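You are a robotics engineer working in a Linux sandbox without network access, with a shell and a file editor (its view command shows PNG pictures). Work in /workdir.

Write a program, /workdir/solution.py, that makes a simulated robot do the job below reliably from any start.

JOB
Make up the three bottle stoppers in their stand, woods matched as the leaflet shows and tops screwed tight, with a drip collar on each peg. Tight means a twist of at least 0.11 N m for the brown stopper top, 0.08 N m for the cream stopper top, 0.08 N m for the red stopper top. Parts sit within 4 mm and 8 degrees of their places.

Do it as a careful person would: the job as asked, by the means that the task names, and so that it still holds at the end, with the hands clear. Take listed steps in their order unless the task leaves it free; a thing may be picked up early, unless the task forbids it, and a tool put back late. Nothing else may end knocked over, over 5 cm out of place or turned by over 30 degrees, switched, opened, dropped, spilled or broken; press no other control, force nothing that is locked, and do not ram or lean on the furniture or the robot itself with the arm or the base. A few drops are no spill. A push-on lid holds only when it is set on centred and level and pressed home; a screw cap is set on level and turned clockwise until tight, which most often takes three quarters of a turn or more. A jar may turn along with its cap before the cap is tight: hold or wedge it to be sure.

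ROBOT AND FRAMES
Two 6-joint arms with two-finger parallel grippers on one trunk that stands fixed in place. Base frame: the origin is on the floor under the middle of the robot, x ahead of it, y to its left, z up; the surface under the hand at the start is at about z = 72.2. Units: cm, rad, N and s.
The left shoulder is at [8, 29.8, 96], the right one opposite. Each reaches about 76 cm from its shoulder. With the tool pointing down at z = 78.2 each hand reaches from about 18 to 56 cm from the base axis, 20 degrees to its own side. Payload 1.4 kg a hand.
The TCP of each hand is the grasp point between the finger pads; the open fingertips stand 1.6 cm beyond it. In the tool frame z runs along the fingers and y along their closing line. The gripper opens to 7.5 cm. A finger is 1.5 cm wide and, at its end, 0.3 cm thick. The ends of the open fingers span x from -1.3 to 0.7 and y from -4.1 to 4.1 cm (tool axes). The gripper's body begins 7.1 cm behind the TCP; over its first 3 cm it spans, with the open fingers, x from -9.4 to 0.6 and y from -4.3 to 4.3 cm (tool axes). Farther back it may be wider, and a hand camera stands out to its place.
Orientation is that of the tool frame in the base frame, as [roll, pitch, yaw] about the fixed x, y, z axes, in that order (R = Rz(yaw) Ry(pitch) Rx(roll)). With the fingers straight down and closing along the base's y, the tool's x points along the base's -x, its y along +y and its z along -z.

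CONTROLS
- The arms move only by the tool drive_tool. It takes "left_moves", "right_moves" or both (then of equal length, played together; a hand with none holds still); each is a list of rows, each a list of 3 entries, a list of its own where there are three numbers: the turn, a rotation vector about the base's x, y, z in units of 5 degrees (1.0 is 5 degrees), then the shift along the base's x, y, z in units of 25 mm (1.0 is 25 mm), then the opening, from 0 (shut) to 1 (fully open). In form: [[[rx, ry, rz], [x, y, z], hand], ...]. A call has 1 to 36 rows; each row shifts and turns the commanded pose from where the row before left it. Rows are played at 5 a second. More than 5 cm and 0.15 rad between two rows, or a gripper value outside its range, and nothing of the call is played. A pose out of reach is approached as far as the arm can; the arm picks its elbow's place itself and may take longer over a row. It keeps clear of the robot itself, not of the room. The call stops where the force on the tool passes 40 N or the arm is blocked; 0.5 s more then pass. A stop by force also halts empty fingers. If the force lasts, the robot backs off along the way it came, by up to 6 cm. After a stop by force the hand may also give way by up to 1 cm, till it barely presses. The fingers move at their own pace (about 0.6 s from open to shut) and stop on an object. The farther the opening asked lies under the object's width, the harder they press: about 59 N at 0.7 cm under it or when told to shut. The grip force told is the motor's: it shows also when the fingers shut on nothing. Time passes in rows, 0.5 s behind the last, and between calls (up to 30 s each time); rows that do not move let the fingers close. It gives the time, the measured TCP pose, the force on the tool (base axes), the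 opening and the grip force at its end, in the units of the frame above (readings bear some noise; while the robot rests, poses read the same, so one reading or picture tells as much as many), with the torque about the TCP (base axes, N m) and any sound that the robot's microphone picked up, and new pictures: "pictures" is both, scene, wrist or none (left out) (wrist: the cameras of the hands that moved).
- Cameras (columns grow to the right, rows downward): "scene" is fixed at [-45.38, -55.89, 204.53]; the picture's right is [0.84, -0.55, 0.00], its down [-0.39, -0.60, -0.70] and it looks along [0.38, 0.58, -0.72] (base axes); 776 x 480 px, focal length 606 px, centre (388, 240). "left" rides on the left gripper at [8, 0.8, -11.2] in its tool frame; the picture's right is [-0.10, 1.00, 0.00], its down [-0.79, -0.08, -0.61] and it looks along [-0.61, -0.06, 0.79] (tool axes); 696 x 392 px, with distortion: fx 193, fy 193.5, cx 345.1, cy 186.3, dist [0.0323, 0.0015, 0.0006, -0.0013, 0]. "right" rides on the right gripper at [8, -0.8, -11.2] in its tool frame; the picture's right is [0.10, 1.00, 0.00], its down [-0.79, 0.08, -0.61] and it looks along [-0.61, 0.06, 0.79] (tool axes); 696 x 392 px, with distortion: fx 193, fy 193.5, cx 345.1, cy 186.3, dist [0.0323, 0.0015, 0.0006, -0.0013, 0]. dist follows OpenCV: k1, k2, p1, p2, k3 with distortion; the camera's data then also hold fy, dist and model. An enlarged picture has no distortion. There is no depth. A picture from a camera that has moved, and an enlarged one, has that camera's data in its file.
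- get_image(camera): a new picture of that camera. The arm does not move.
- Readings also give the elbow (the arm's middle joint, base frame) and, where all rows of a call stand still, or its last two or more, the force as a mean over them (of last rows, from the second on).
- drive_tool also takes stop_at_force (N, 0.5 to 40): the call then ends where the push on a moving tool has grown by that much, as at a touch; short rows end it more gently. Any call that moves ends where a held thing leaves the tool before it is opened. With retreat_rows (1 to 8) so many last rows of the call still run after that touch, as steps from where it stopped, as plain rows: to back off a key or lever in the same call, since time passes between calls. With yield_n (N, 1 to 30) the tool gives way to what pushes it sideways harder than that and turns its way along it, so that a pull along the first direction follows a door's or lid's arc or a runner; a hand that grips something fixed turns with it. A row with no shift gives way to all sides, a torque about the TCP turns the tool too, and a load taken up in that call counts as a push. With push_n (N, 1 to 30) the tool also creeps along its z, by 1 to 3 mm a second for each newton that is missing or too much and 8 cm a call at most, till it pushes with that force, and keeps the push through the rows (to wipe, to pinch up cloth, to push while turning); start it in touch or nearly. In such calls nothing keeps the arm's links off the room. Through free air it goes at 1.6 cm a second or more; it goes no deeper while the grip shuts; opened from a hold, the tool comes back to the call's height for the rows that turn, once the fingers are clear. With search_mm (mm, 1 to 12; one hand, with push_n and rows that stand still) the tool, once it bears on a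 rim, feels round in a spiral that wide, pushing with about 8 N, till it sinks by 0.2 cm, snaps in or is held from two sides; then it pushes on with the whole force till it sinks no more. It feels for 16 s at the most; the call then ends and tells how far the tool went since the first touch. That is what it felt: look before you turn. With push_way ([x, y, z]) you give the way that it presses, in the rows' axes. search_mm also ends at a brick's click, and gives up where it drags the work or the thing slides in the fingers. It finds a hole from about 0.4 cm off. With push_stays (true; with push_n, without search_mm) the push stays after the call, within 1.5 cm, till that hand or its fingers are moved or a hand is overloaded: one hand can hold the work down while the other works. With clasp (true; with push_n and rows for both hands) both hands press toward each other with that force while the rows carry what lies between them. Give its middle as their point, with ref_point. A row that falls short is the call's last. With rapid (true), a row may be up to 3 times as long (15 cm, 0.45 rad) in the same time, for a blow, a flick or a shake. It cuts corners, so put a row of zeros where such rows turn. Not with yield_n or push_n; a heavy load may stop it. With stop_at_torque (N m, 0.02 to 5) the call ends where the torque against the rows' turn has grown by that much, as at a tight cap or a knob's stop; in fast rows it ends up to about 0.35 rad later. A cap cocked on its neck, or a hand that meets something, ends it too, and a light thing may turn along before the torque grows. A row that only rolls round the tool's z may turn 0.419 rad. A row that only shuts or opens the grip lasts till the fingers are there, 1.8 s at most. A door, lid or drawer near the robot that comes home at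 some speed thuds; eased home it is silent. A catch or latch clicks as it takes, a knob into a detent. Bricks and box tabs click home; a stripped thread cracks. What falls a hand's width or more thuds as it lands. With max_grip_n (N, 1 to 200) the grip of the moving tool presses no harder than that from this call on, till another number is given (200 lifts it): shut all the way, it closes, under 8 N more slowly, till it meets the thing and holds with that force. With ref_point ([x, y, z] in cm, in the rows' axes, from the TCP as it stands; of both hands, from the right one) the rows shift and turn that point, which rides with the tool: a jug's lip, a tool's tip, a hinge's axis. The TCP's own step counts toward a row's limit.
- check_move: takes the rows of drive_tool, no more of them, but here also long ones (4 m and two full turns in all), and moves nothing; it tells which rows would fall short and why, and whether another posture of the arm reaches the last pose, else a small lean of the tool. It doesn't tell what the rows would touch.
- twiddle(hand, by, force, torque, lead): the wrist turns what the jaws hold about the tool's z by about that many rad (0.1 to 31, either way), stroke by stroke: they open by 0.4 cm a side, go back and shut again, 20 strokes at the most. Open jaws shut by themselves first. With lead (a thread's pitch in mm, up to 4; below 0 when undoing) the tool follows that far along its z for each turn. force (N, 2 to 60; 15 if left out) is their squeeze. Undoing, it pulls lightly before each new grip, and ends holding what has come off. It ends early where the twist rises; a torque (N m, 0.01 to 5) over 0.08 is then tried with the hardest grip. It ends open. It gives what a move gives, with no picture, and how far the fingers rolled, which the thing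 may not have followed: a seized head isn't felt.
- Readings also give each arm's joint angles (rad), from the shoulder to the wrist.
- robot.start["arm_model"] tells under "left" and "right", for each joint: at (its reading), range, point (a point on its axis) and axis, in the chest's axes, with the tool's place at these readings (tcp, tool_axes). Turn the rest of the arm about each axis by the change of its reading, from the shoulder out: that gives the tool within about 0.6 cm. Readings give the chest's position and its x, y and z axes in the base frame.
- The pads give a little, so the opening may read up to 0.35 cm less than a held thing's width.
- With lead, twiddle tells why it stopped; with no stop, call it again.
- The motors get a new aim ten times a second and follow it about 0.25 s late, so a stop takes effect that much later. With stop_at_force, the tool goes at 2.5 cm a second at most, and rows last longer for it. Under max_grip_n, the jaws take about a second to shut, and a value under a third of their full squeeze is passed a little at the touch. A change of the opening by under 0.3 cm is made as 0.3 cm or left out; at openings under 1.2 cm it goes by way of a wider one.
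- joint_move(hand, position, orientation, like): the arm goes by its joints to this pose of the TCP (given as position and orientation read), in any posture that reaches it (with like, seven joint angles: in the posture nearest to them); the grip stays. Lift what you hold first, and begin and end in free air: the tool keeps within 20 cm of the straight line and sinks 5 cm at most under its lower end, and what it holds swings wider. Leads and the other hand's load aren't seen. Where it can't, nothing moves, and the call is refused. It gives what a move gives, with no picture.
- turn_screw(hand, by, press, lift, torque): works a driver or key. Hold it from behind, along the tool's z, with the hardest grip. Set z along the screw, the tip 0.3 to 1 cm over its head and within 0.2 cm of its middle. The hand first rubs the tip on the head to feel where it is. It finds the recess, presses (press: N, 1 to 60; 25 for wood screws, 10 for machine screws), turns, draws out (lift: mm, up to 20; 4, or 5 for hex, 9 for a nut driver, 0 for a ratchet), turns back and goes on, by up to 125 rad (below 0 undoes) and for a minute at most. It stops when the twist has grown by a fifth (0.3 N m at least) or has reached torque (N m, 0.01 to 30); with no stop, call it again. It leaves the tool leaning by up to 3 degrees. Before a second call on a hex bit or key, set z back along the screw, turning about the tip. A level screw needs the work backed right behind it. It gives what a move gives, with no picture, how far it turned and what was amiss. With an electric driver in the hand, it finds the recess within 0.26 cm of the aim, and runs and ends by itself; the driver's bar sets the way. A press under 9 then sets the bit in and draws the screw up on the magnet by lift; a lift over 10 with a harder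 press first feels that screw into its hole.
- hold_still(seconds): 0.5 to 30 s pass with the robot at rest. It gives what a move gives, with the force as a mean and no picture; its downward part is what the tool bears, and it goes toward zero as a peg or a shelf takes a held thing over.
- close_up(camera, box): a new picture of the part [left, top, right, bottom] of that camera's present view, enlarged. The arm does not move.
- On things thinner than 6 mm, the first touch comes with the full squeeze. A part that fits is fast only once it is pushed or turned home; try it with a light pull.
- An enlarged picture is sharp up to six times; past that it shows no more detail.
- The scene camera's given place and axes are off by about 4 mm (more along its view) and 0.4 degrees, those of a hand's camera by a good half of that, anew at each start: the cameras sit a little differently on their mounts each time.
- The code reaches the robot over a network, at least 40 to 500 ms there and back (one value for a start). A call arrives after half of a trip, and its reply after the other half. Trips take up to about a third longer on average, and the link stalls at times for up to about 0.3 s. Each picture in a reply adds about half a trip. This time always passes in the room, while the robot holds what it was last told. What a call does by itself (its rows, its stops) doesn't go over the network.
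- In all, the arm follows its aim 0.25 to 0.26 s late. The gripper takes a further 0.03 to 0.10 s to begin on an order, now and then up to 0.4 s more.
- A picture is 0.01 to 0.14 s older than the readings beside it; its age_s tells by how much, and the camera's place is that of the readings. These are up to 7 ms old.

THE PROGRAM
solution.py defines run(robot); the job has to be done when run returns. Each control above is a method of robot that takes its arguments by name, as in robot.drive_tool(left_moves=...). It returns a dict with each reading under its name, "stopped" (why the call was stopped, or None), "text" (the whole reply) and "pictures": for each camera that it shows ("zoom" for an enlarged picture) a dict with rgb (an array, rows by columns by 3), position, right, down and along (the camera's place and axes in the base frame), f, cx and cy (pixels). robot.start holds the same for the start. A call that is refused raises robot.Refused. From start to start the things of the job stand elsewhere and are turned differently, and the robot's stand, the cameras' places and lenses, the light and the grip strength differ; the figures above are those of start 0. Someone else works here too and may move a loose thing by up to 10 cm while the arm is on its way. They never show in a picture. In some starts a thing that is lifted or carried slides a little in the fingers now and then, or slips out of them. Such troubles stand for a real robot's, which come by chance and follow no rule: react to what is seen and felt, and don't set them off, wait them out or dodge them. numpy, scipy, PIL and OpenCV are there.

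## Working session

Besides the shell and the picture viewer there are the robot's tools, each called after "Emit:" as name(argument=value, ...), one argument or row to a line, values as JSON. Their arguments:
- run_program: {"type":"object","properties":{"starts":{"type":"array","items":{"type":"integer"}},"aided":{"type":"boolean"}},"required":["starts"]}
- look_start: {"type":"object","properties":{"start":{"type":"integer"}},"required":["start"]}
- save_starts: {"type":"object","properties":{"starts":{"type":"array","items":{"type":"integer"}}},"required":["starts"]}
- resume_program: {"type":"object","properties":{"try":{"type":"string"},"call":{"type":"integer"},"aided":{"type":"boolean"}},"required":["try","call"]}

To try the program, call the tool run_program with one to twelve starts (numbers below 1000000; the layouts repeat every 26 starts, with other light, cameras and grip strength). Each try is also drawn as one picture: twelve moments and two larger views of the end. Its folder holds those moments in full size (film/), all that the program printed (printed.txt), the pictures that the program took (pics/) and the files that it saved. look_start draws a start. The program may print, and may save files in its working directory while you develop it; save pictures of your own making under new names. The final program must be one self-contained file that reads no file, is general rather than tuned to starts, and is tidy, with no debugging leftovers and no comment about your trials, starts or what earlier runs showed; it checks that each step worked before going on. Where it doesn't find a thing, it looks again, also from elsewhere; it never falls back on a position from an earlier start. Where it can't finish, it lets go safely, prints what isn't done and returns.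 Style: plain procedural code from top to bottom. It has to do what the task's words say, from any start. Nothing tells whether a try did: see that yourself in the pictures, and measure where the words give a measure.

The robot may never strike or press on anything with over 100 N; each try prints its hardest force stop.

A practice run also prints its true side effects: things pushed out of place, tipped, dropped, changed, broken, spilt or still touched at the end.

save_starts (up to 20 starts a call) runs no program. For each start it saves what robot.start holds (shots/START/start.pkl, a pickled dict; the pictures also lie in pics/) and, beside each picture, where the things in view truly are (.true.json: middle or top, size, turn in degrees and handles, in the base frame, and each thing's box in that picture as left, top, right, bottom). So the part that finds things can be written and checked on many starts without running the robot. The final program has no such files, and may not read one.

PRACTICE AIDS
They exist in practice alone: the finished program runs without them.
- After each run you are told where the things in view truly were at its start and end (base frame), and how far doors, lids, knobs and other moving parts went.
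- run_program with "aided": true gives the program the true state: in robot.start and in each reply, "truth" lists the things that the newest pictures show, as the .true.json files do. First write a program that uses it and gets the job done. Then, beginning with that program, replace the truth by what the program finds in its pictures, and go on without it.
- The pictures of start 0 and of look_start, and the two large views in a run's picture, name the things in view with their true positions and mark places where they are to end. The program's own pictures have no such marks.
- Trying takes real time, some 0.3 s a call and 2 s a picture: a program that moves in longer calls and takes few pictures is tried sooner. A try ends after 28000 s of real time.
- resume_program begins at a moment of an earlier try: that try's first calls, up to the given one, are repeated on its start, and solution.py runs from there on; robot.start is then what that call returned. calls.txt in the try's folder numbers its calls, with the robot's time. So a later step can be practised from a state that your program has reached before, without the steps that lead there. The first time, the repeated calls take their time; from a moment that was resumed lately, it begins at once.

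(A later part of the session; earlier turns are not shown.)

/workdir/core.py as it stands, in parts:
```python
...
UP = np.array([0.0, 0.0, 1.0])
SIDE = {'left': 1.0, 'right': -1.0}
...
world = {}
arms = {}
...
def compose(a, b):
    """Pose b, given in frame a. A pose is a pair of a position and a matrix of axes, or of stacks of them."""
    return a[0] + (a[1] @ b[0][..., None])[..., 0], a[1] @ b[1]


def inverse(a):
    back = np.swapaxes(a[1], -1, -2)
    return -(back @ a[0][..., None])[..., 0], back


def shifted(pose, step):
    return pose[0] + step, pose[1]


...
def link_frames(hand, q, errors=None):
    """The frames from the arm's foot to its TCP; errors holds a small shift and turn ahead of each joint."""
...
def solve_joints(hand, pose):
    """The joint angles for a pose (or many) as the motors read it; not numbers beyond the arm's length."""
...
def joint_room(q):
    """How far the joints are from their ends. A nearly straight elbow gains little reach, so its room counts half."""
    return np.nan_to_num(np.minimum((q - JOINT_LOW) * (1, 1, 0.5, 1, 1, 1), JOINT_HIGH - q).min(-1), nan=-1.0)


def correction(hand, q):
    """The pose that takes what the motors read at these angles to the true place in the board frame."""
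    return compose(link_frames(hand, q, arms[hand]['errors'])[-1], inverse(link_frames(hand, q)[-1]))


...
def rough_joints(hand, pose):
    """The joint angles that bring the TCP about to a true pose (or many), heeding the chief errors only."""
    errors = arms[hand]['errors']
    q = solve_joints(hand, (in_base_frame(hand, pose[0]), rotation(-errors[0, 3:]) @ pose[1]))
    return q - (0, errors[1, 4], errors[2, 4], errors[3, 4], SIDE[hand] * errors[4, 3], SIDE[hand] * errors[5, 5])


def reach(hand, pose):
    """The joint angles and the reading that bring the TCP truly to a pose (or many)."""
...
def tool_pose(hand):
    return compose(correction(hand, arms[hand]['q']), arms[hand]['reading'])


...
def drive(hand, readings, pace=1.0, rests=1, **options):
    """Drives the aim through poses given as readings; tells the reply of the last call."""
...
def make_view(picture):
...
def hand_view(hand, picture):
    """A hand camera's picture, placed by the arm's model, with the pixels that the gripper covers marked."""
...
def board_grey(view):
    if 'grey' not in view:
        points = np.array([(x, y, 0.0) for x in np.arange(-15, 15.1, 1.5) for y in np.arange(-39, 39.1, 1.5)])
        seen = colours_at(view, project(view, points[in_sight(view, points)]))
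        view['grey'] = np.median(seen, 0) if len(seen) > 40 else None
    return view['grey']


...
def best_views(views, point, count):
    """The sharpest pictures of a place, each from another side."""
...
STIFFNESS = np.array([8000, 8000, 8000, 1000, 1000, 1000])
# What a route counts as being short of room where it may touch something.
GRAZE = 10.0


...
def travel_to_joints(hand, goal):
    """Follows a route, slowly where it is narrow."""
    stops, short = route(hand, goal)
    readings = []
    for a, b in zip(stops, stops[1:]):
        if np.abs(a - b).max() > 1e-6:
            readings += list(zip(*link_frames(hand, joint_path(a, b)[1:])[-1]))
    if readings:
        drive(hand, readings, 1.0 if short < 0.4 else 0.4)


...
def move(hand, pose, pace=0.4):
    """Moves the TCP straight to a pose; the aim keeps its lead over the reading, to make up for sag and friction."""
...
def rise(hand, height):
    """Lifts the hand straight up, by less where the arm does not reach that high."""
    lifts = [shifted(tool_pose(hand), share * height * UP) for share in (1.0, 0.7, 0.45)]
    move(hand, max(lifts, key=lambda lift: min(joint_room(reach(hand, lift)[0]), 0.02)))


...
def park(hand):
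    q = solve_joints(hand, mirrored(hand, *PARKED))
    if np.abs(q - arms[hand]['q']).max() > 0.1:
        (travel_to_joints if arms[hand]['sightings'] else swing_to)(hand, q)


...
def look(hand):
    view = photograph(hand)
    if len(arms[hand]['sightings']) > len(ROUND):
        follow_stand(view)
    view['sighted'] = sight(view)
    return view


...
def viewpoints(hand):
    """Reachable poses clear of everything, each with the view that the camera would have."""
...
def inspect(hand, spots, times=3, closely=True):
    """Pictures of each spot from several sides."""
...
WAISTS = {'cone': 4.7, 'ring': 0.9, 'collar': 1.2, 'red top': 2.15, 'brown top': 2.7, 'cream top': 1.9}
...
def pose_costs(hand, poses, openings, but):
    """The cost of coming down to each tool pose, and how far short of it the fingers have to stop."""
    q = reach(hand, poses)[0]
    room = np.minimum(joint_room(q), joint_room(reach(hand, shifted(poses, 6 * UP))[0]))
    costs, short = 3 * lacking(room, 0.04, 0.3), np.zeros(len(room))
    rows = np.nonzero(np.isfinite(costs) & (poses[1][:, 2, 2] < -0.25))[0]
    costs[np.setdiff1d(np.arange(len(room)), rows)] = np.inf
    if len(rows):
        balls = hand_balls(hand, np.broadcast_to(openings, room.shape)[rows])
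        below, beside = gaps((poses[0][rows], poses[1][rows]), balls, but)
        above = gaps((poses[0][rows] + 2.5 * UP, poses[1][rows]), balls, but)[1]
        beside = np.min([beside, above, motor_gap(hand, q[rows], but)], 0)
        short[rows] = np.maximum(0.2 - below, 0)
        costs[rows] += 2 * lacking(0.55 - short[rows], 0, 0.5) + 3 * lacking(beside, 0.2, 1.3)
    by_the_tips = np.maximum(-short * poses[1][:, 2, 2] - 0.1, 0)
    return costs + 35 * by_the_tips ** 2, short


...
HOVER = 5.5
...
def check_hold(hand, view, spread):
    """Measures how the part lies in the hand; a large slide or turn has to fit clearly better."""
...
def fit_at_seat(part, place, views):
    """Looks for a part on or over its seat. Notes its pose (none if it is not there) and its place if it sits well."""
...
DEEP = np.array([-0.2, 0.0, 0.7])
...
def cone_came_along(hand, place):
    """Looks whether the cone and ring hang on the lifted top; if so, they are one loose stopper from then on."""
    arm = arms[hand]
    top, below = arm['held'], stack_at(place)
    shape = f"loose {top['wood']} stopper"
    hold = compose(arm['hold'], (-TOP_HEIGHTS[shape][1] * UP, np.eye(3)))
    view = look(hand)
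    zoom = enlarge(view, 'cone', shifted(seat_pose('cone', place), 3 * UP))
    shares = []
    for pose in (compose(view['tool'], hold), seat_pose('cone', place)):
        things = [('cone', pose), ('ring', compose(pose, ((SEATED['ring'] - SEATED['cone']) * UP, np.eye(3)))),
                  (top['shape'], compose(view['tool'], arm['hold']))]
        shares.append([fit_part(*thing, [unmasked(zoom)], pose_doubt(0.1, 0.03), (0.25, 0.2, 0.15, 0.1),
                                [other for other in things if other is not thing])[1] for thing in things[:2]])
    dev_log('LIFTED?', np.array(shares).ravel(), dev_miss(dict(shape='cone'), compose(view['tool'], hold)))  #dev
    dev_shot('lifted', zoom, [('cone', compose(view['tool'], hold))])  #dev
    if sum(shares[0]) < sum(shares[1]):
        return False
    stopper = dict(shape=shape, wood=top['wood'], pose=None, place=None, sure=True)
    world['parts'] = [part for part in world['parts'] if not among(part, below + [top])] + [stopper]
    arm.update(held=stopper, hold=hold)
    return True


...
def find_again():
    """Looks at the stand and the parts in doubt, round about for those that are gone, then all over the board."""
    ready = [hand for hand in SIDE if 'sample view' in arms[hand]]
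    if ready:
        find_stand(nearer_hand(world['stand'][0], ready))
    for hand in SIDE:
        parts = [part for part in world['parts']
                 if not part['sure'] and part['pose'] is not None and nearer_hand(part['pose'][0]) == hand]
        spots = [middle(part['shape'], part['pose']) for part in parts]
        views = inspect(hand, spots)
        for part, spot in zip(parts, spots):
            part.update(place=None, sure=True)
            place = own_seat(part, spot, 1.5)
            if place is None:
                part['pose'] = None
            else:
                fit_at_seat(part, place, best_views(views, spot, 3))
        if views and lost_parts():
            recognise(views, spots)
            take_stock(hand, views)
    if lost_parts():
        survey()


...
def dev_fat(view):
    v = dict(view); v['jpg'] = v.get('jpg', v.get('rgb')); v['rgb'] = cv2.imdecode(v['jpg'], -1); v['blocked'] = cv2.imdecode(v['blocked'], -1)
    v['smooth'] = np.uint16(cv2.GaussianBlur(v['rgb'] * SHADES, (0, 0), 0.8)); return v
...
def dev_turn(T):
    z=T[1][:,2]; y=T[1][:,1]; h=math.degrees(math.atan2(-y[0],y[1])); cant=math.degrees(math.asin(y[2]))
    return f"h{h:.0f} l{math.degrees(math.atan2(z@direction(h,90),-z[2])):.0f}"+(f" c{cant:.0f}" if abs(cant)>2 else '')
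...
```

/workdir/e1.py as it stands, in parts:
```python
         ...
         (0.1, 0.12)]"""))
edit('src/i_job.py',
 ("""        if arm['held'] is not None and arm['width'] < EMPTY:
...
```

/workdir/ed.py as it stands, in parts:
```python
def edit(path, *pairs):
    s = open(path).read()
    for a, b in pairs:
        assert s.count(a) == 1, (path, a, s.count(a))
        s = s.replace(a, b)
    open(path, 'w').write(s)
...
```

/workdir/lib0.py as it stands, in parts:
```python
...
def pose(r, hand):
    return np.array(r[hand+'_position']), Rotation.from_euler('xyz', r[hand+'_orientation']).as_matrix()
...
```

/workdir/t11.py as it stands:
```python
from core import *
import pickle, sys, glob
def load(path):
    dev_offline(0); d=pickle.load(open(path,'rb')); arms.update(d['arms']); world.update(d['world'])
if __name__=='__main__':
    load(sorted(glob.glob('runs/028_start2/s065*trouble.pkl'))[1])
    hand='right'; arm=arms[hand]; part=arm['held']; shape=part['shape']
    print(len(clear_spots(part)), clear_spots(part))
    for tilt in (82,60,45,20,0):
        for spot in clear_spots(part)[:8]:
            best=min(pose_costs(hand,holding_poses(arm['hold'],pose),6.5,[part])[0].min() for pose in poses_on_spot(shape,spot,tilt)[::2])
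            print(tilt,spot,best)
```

```bash
cd /workdir; grep -n "def sight" -A32 src/b_vision.py; grep -n "def close_up" -A22 src/b_vision.py; grep -n "def best_views" -A12 src/*.py; grep -n "sighted" src/*.py; grep -n "rough_joints" src/*.py | cut -c1-170
```

```text
246:def sight(view):
247-    """Measures where a hand's picture was taken from and refines the arm's model with it."""
248-    hand = view['hand']
249-    expected, slopes = expected_eye(hand, view['q'], view['given'])
250-    doubt = slopes @ arms[hand]['doubt'] @ slopes.T + pose_doubt(0.12, 0.005)
251-    blur = np.sqrt(np.trace(doubt[:3, :3]) + 400 * np.trace(doubt[3:, 3:]))
252-    view['eye'] = expected
253-    starts, spans = np.zeros((1, 6)), (5, 3, 2, 2)
254-    if blur > 0.6:
255-        starts, spans = scatter(doubt, 800), (12, 8, 8, 6, 5, 4, 3, 2, 2)
256-        if blur > 8:
257-            shifts = [np.r_[x, y, 0, 0, 0, yaw] for x in np.arange(-16, 16.1, 2) for y in np.arange(-20, 20.1, 2)
258-                      for yaw in (-0.1, 0, 0.1)]
259-            leans = scatter(pose_doubt(0.5, 0.04), 60)
260-            leans[:, :3] += np.cross(leans[:, 3:], expected[0][2] * (UP - 0.7 * expected[1][:, 2] * (1, 1, 0)))
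261-            starts = (best_changes(view, np.array(shifts), 6, 50)[:, None] + leans).reshape(-1, 6)
262-        starts = np.vstack([np.zeros(6), best_changes(view, starts, 3, 4 if blur <= 8 else 10)])
263-    trials = []
264-    for start in starts:
265-        view['eye'] = nudged(expected, start)
266-        trials.append((*track(view, furniture_edges(), spans, expected, doubt), view['eye']))
267-    count, share, information, seen = max(trials, key=lambda trial: trial[0] * trial[1])
268-    miss = difference(expected, seen)
269-    good = count > (120 if blur > 2 else 40) and share > 0.6 and miss @ np.linalg.solve(doubt, miss) < 30
270-    dev_log('sight', hand, good, round(blur, 2), count, round(share, 2), miss * [1, 1, 1, 57, 57, 57], miss @ np.linalg.solve(doubt, miss))  #dev
271-    if good:
272-        arms[hand]['sightings'] = arms[hand]['sightings'][-59:] + [(view['q'], view['given'], seen, information)]
273-        calibrate(hand)
274-    view['eye'] = expected_eye(hand, view['q'], view['given'])[0]
275-    view['tool'] = compose(correction(hand, view['q']), view['reading'])
276-    return good
277-
278-
114:def close_up(view, point, radius):
115-    """An enlarged picture round a point, taken from where the view was taken."""
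116-    size = np.array(view['blocked'].shape[::-1], float)
117-    ray = point - view['eye'][0]
118-    scale = view['focal'][0] / np.linalg.norm(ray) / (unit(ray) @ view['eye'][1][:, 2]) ** 2
119-    half = size / size[1] * np.clip(1.15 * radius * scale, size[1] / 12, size[1] / 3)
120-    centre = np.clip(project(view, point), half, size - half)
121-    box = [int(round(v)) for v in (*(centre - half), *(centre + half))]
122-    zoom = hand_view(view['hand'], call('close_up', camera=view['hand'], box=box)['pictures']['zoom'])
123-    return dict(zoom, grey=board_grey(view), enlarged=True)
124-
125-
126-# ---------------------------------------------------------------- edges
127-
128-def edge_normals(view, points, tangents):
129-    pixels = project(view, points)
130-    along = unit(project(view, points + 0.02 * tangents) - pixels)
131-    return pixels, np.stack([along[:, 1], -along[:, 0]], -1)
132-
133-
134-def find_edges(view, pixels, normals, span):
135-    """How far along each normal the likeliest edge lies within span pixels, and how strong it is."""
136-    offsets = np.arange(-math.ceil(span) - 1, math.ceil(span) + 1.1, 0.5)
src/c_search.py:125:def best_views(views, point, count):
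src/c_search.py-126-    """The sharpest pictures of a place, each from another side."""
src/c_search.py-127-    around = point + np.array([[0, 0, 0], [2, 0, 0], [-2, 0, 0], [0, 2, 0], [0, -2, 0], [0, 0, 3]])
src/c_search.py-128-    merits = [in_sight(view, around).mean() ** 3 * view['focal'][0] / np.linalg.norm(view['eye'][0] - point)
src/c_search.py-129-              for view in views]
src/c_search.py-130-    chosen = []
src/c_search.py-131-    for i in np.argsort(merits)[::-1]:
src/c_search.py-132-        if merits[i] > 1 and all(np.linalg.norm(views[i]['eye'][0] - other['eye'][0]) > 2 for other in chosen):
src/c_search.py-133-            chosen.append(views[i])
src/c_search.py-134-    return chosen[:count]
src/c_search.py-135-
src/c_search.py-136-
src/c_search.py-137-def resting_scores(shape, axes, spot, views, tensors):
src/e_looking.py:120:    view['sighted'] = sight(view)
src/e_looking.py:128:        if view['sighted']:
src/a_base.py:284:def rough_joints(hand, pose):
src/a_base.py:293:    q = rough_joints(hand, pose)
src/d_motion.py:74:    lifts = [rough_joints(hand, shifted(pose, up * UP + pull * back))
src/e_looking.py:152:    q = rough_joints(hand, poses)
src/h_screwing.py:25:    free[STROKE // 5:] &= joint_room(rough_joints(hand, poses))[STROKE // 5:] > 0.1
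src/h_screwing.py:89:    rolled = [rough_joints(turner, (grasps[0], grasps[1] @ about_z(angle))) for angle in np.linspace(-SWEEP, SWEEP, 9)]
src/h_screwing.py:93:    merit = np.minimum(room[:, None], 1.5 * joint_room(rough_joints(holder, holds)))
```

```bash
cd /workdir && export OMP_NUM_THREADS=1 && python - <<'E'
from ed import *
edit('src/d_motion.py',
('''    """Lifts the hand straight up, by less where the arm does not reach that high."""
    lifts = [shifted(tool_pose(hand), share * height * UP) for share in (1.0, 0.7, 0.45)]
    move(hand, max(lifts, key=lambda lift: min(joint_room(reach(hand, lift)[0]), 0.02)))
''', '''    """Lifts the hand straight up, by less where the arm does not reach that high, or else by the shoulder alone."""
    lifts = [shifted(tool_pose(hand), share * height * UP) for share in (1.0, 0.7, 0.45)]
    rooms = [min(joint_room(reach(hand, lift)[0]), 0.02) for lift in lifts]
    if max(rooms) > -0.02:
        move(hand, lifts[np.argmax(rooms)])
    else:
        drive(hand, [link_frames(hand, arms[hand]['q'] - (0, height / 50, 0, 0, 0, 0))[-1]], 0.4)
'''),
('''    """Follows a route, slowly where it is narrow."""
''', '''    """Follows a route, slowly if it is narrow or the elbow gets nearly straight."""
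'''),
('''        drive(hand, readings, 1.0 if short < 0.4 else 0.4)
''', '''        drive(hand, readings, 1.0 if short < 0.4 and min(q[2] for q in stops) > STRETCHED else 0.4)
'''),
('''# What a route counts as being short of room where it may touch something.
GRAZE = 10.0
''', '''# What a route counts as being short of room where it may touch something, and a nearly straight elbow's angle.
GRAZE = 10.0
STRETCHED = 0.65
'''))
edit('src/e_looking.py', ('''    q = rough_joints(hand, poses)
    usable''', '''    q = reach(hand, poses)[0]
    usable'''))
edit('src/b_vision.py', ("return dict(zoom, grey=board_grey(view), enlarged=True)", "return dict(zoom, grey=board_grey(view), enlarged=True, sighted=view['sighted'])"))
edit('src/i_job.py', ('''        views = inspect(hand, spots)
        for part''', '''        views = inspect(hand, spots)
        sighted = [view for view in views if view['sighted']]
        for part'''),
("fit_at_seat(part, place, best_views(views, spot, 3))", "fit_at_seat(part, place, best_views(sighted, spot, 3) or best_views(views, spot, 3))"))
edit('src/h_screwing.py', ("    if sum(shares[0]) < sum(shares[1]):\n", "    if sum(shares[0]) < max(sum(shares[1]) + 0.35, 0.85):\n"),
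('"""Looks whether the cone and ring hang on the lifted top; if so, they are one loose stopper from then on."""', '"""Looks whether the cone and ring clearly hang on the lifted top; if so, the three become one loose stopper."""'))
E
grep -n "close_up(\|enlarge(\|photograph(" src/*.py | grep -v "#dev" | cut -c1-150; awk '{print $1+$2}' /tmp/l.txt | sort -n | head -5
python build.py; cat > t62.py <<'E'
import core,glob,time
from t11 import *
load('runs/056_start197/s1179_trouble.pkl')
core.drive=lambda hand,readings,pace=1,**k: print('drive',hand,[compose(correction(hand,arms[hand]['q']),r)[0] for r in readings][-1],len(readings),pace)
print(tool_pose('right')[0]); rise('right',HOVER)
park('right')
for p in ['runs/056_start197/s1179_trouble.pkl']+sorted(glob.glob('runs/053_start1[57]*/s*_found.pkl'))[::2]:
    load(p)
    for h in SIDE:
        arms[h]['sample view']=dev_fat(arms[h]['sample view']); t=time.time(); V=viewpoints(h)
        print(p,h,len(V),round(min(q[2] for _,q,_ in V),2),max(P[0][0] for P,_,_ in V),round(time.time()-t,1))
E
python t62.py; cp final55.py solution.py
```

```text
src/b_vision.py:95:def photograph(hand):
src/b_vision.py:114:def close_up(view, point, radius):
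src/e_looking.py:117:    view = photograph(hand)
src/e_looking.py:184:                zooms.append(close_up(wide, spots[i] + UP, 5.0))
src/g_handling.py:15:def enlarge(view, shape, pose):
src/g_handling.py:16:    return close_up(view, middle(shape, pose), max(length(shape) / 2, 2.0) + 1.2)
src/g_handling.py:22:    zoom = enlarge(look(hand), shape, pose)
src/g_handling.py:41:    zoom = enlarge(view, shape, expected)
src/g_handling.py:164:    zoom = close_up(view, entry, 3.0)
src/g_handling.py:288:    fit_at_seat(part, place, [enlarge(look(hand), part['shape'], seat)])
src/h_screwing.py:52:    zoom = enlarge(view, 'cone', shifted(seat_pose('cone', place), 3 * UP))
src/h_screwing.py:110:        views.append(enlarge(look(turner), stopper['shape'], stopper['pose']))
src/h_screwing.py:180:        zoom = unmasked(enlarge(look(holder), shape, pose))
1.03
1.04
1.07
1.08
1.1
[ 4.7  -3.22 12.62]
drive right [ 5.57 -2.36 18.52] 1 0.4
drive right [-24.54 -52.7   28.33] 27 0.4
runs/056_start197/s1179_trouble.pkl left 426 0.73 14.0 0.2
runs/056_start197/s1179_trouble.pkl right 401 0.7 14.0 0.2
runs/053_start154/s0113_found.pkl left 373 0.69 14.0 0.2
runs/053_start154/s0113_found.pkl right 376 0.69 14.0 0.2
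runs/053_start155/s0117_found.pkl left 337 0.7 6.0 0.2
runs/053_start155/s0117_found.pkl right 312 0.69 6.0 0.2
runs/053_start173/s0114_found.pkl left 418 0.7 14.0 0.2
runs/053_start173/s0114_found.pkl right 328 0.77 6.0 0.2
runs/053_start175/s0098_found.pkl left 357 0.69 14.0 0.2
runs/053_start175/s0098_found.pkl right 357 0.7 6.0 0.2
runs/053_start178/s0110_found.pkl left 360 0.77 6.0 0.2
runs/053_start178/s0110_found.pkl right 345 0.71 14.0 0.2
runs/053_start179/s0117_found.pkl left 422 0.7 14.0 0.2
runs/053_start179/s0117_found.pkl right 357 0.69 14.0 0.2
runs/053_start179/s0213_found.pkl left 423 0.7 14.0 0.2
runs/053_start179/s0213_found.pkl right 357 0.69 14.0 0.2
```

```bash
cd /workdir && export OMP_NUM_THREADS=1 && sed -n 55,112p src/b_vision.py; cat runs/055_start197/pics/474_right.json; echo; cat runs/055_start197/pics/475_zoom.json; echo; ls runs/056_start197/s0[34]*.pkl runs/056_start197/k0[34]*hold.pkl
```

```text
def behind_box(origin, points, box):
    with np.errstate(divide='ignore', invalid='ignore'):
        a, b = (box[0] + 0.05 - origin) / (points - origin), (box[1] - 0.05 - origin) / (points - origin)
    enter, leave = np.minimum(a, b).max(-1), np.maximum(a, b).min(-1)
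    return (enter < leave) & (enter < 0.995) & (leave > 0)


def in_sight(view, points):
    """Which points the picture shows, with the hand, the board, the rack and the stand in the way."""
    origin = view['eye'][0]
    hidden = behind_box(origin, points, RACK) | behind_box(origin, points, BOARD)
    return in_picture(view, points) & ~hidden & ~behind_box(in_stand_axes(origin), in_stand_axes(points), STAND)


def hand_view(hand, picture):
    """A hand camera's picture, placed by the arm's model, with the pixels that the gripper covers marked."""
    view = make_view(picture)
    arm = arms[hand]
    view.update(hand=hand, q=arm['q'], given=view['eye'], width=arm['width'], reading=arm['reading'],
                tool=tool_pose(hand))
    view['eye'] = expected_eye(hand, arm['q'], view['given'])[0]
    half = arm['width'] / 2
    solids = [list(itertools.product((1.6, -9.4), (-6.3, 6.3), (-5.7, -9.0))),
              list(itertools.product((1.0, -8.0), (-4.5, 4.5), (-9.0, -14.0)))]
    for side in (-1, 1):
        solids.append([(x, side * (half + out), z) for x, z, thick in
                       ((0.9, 1.8, 0.5), (-0.7, 1.8, 0.5), (0.9, -4.5, 2.6), (0.9, -6.0, 2.6), (-9.4, -4.2, 1.0))
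                       for out in (-0.05, thick)])
    for corners in solids:
        pixels = project(view, view['tool'][0] + np.array(corners) @ view['tool'][1].T)
        cv2.fillConvexPoly(view['blocked'], cv2.convexHull(np.round(pixels).astype(np.int32)), 255)
    return view


def unmasked(view):
    """The view for a thing that lies between the fingers."""
    return dict(view, blocked=np.zeros_like(view['blocked']))


def photograph(hand):
    """A picture that is taken once the arm has come to rest."""
    for _ in range(5):
        before = arms[hand]['reading']
        call('hold_still', seconds=0.5)
        if np.linalg.norm(difference(before, arms[hand]['reading']) * (1, 1, 1, 20, 20, 20)) < 0.2:
            break
        dev_log('  drift', difference(before, arms[hand]['reading']) * (1, 1, 1, 20, 20, 20), 'q3', arms[hand]['q'][2])  #dev
    return hand_view(hand, call('get_image', camera=hand)['pictures'][hand])


def board_grey(view):
    if 'grey' not in view:
        points = np.array([(x, y, 0.0) for x in np.arange(-15, 15.1, 1.5) for y in np.arange(-39, 39.1, 1.5)])
        seen = colours_at(view, project(view, points[in_sight(view, points)]))
        view['grey'] = np.median(seen, 0) if len(seen) > 40 else None
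    return view['grey']

{"position": [39.19, 14.91, 87.33], "right": [0.3141, 0.9493, 0.0098], "down": [-0.2759, 0.0815, 0.9578], "along": [0.9085, -0.3036, 0.2875], "f": 193.0, "cx": 345.1, "cy": 186.3, "fy": 193.5, "dist": [0.0323, 0.0015, 0.0006, -0.0013, 0], "model": "radial", "age_s": 0.095}
{"position": [39.19, 14.92, 87.33], "right": [0.3141, 0.9493, 0.0099], "down": [-0.276, 0.0814, 0.9578], "along": [0.9084, -0.3036, 0.2876], "f": 322.4, "cx": 326.7, "cy": 301.8, "age_s": 0.079}
runs/056_start197/k0308_hold.pkl
runs/056_start197/k0312_hold.pkl
runs/056_start197/k0317_hold.pkl
runs/056_start197/k0338_hold.pkl
runs/056_start197/k0361_hold.pkl
runs/056_start197/k0365_hold.pkl
runs/056_start197/k0370_hold.pkl
runs/056_start197/k0392_hold.pkl
runs/056_start197/k0412_hold.pkl
runs/056_start197/k0438_hold.pkl
runs/056_start197/k0499_hold.pkl
runs/056_start197/s0348_cream_ring.pkl
runs/056_start197/s0499_tight.pkl
```

```bash
cd /workdir && export OMP_NUM_THREADS=1 && cat > t63.py <<'E'
import core,json
from t11 import *
load('runs/056_start197/s0348_cream_ring.pkl')
hand='right'; arm=arms[hand]; sv=arm['sample view']
mount=compose(inverse(sv['reading']),sv['given'])
def pic(n):
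    d=json.load(open(f'runs/055_start197/pics/{n}.json')); d['rgb']=cv2.imread(f'runs/055_start197/pics/{n}.png')[...,::-1].copy(); return d
for wide,zoom in (('474_right','475_zoom'),('727_right','728_zoom')):
    load('runs/056_start197/s0348_cream_ring.pkl'); arm=arms[hand]
    P=pic(wide); given=make_view(P)['eye']
    arm['reading']=compose(given,inverse(mount)); arm['q']=solve_joints(hand,arm['reading']); arm['width']=3.4
    top=[p for p in world['parts'] if p['shape']=='brown top'][0]; top['pose']=None
    T=tool_pose(hand); pose=(T[0]+T[1]@DEEP-WAISTS['brown top']*UP,np.eye(3))
    arm.update(held=top,hold=compose(inverse(T),pose)); print(pose[0],dev_turn(T))
    core.photograph=lambda h: hand_view(h,P)
    core.call=lambda *a,**k: dict(pictures=dict(zoom=pic(zoom)))
    v=look(hand); check_hold(hand,v,0.3); check_hold(hand,v,0.3)
    print('->',cone_came_along(hand,'left'))
E
python t63.py 2>&1 | cut -c1-200
```

```text
[ 6.09  5.1  13.4 ] h-21 l69
sight right False 0.42 9 0.16 [-0.01 -0.01  0.02  0.03  0.04 -0.1 ] 0.07
hold brown top 0.71 54 slid [ 0.19 -0.02  0.07] [ 0.17 -2.61 -0.45]  ray [ 0.95 -0.31  0.03]
hold brown top 0.71 54 slid [-0. -0.  0.] [ 0.01 -0.06 -0.01]  ray [ 0.95 -0.31  0.03]
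sight right False 0.42 9 0.16 [-0.01 -0.01  0.02  0.03  0.04 -0.1 ] 0.07
LIFTED? [0.14 0.21 0.78 0.73] 
-> False
[ 5.7  -0.01 11.66] h-25 l53
  follow None 0.53 106 [ 0.21 -0.09 -0.05  0.21 -0.14 -0.5 ]
  follow ((2, 2, 0.15), 1.5) 0.53 106 [ 0.21 -0.08 -0.05  0.19 -0.14 -0.54]
sight right True 0.36 104 0.63 [-0.06 -0.   -0.02 -0.24  0.17  0.22] 0.93
SLID [14, 17, 28, 18, 14, 28, 29, 11]
hold brown top 0.57 50 slid [-0.32  0.06 -0.34] [ 1.26 11.36 -2.03]  ray [ 0.91 -0.36 -0.2 ]
hold brown top 0.57 50 slid [ 0.02  0.   -0.03] [ 0.01 -0.07 -0.03]  ray [ 0.91 -0.36 -0.2 ]
  follow None 0.54 100 [ 0.13 -0.13 -0.08  0.13 -0.09 -0.1 ]
  follow ((2, 2, 0.15), 1.5) 0.52 97 [ 0.13 -0.13 -0.07  0.13 -0.08 -0.1 ]
sight right True 0.3 100 0.6 [-0.01  0.01  0.01 -0.02  0.04  0.06] 0.06
LIFTED? [0.3  0.18 0.19 0.58] 
-> False
```

```bash
cd /workdir && export OMP_NUM_THREADS=1 && sed -i "s/for wide,zoom in (('474_right','475_zoom'),('727_right','728_zoom')):/for wide,zoom,name,place in (('727_right','728_zoom','cream top','middle'),):/; s/p\['shape'\]=='brown top'/p['shape']==name/; s/WAISTS\['brown top'\]/WAISTS[name]/; s/cone_came_along(hand,'left')/cone_came_along(hand,place)/" t63.py && python t63.py 2>&1 | tail -2; python build.py --final && awk 'length>120' solution.py; grep -n "dev_\|#dev" solution.py; cp -r src src_bak57; cp solution.py final57.py
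```

```text
LIFTED? [0.53 0.81 0.25 0.15] 
-> True
unused ['CONE_BANDS', '_', 'distance_table', 'hole_edges', 'outline_table']
```

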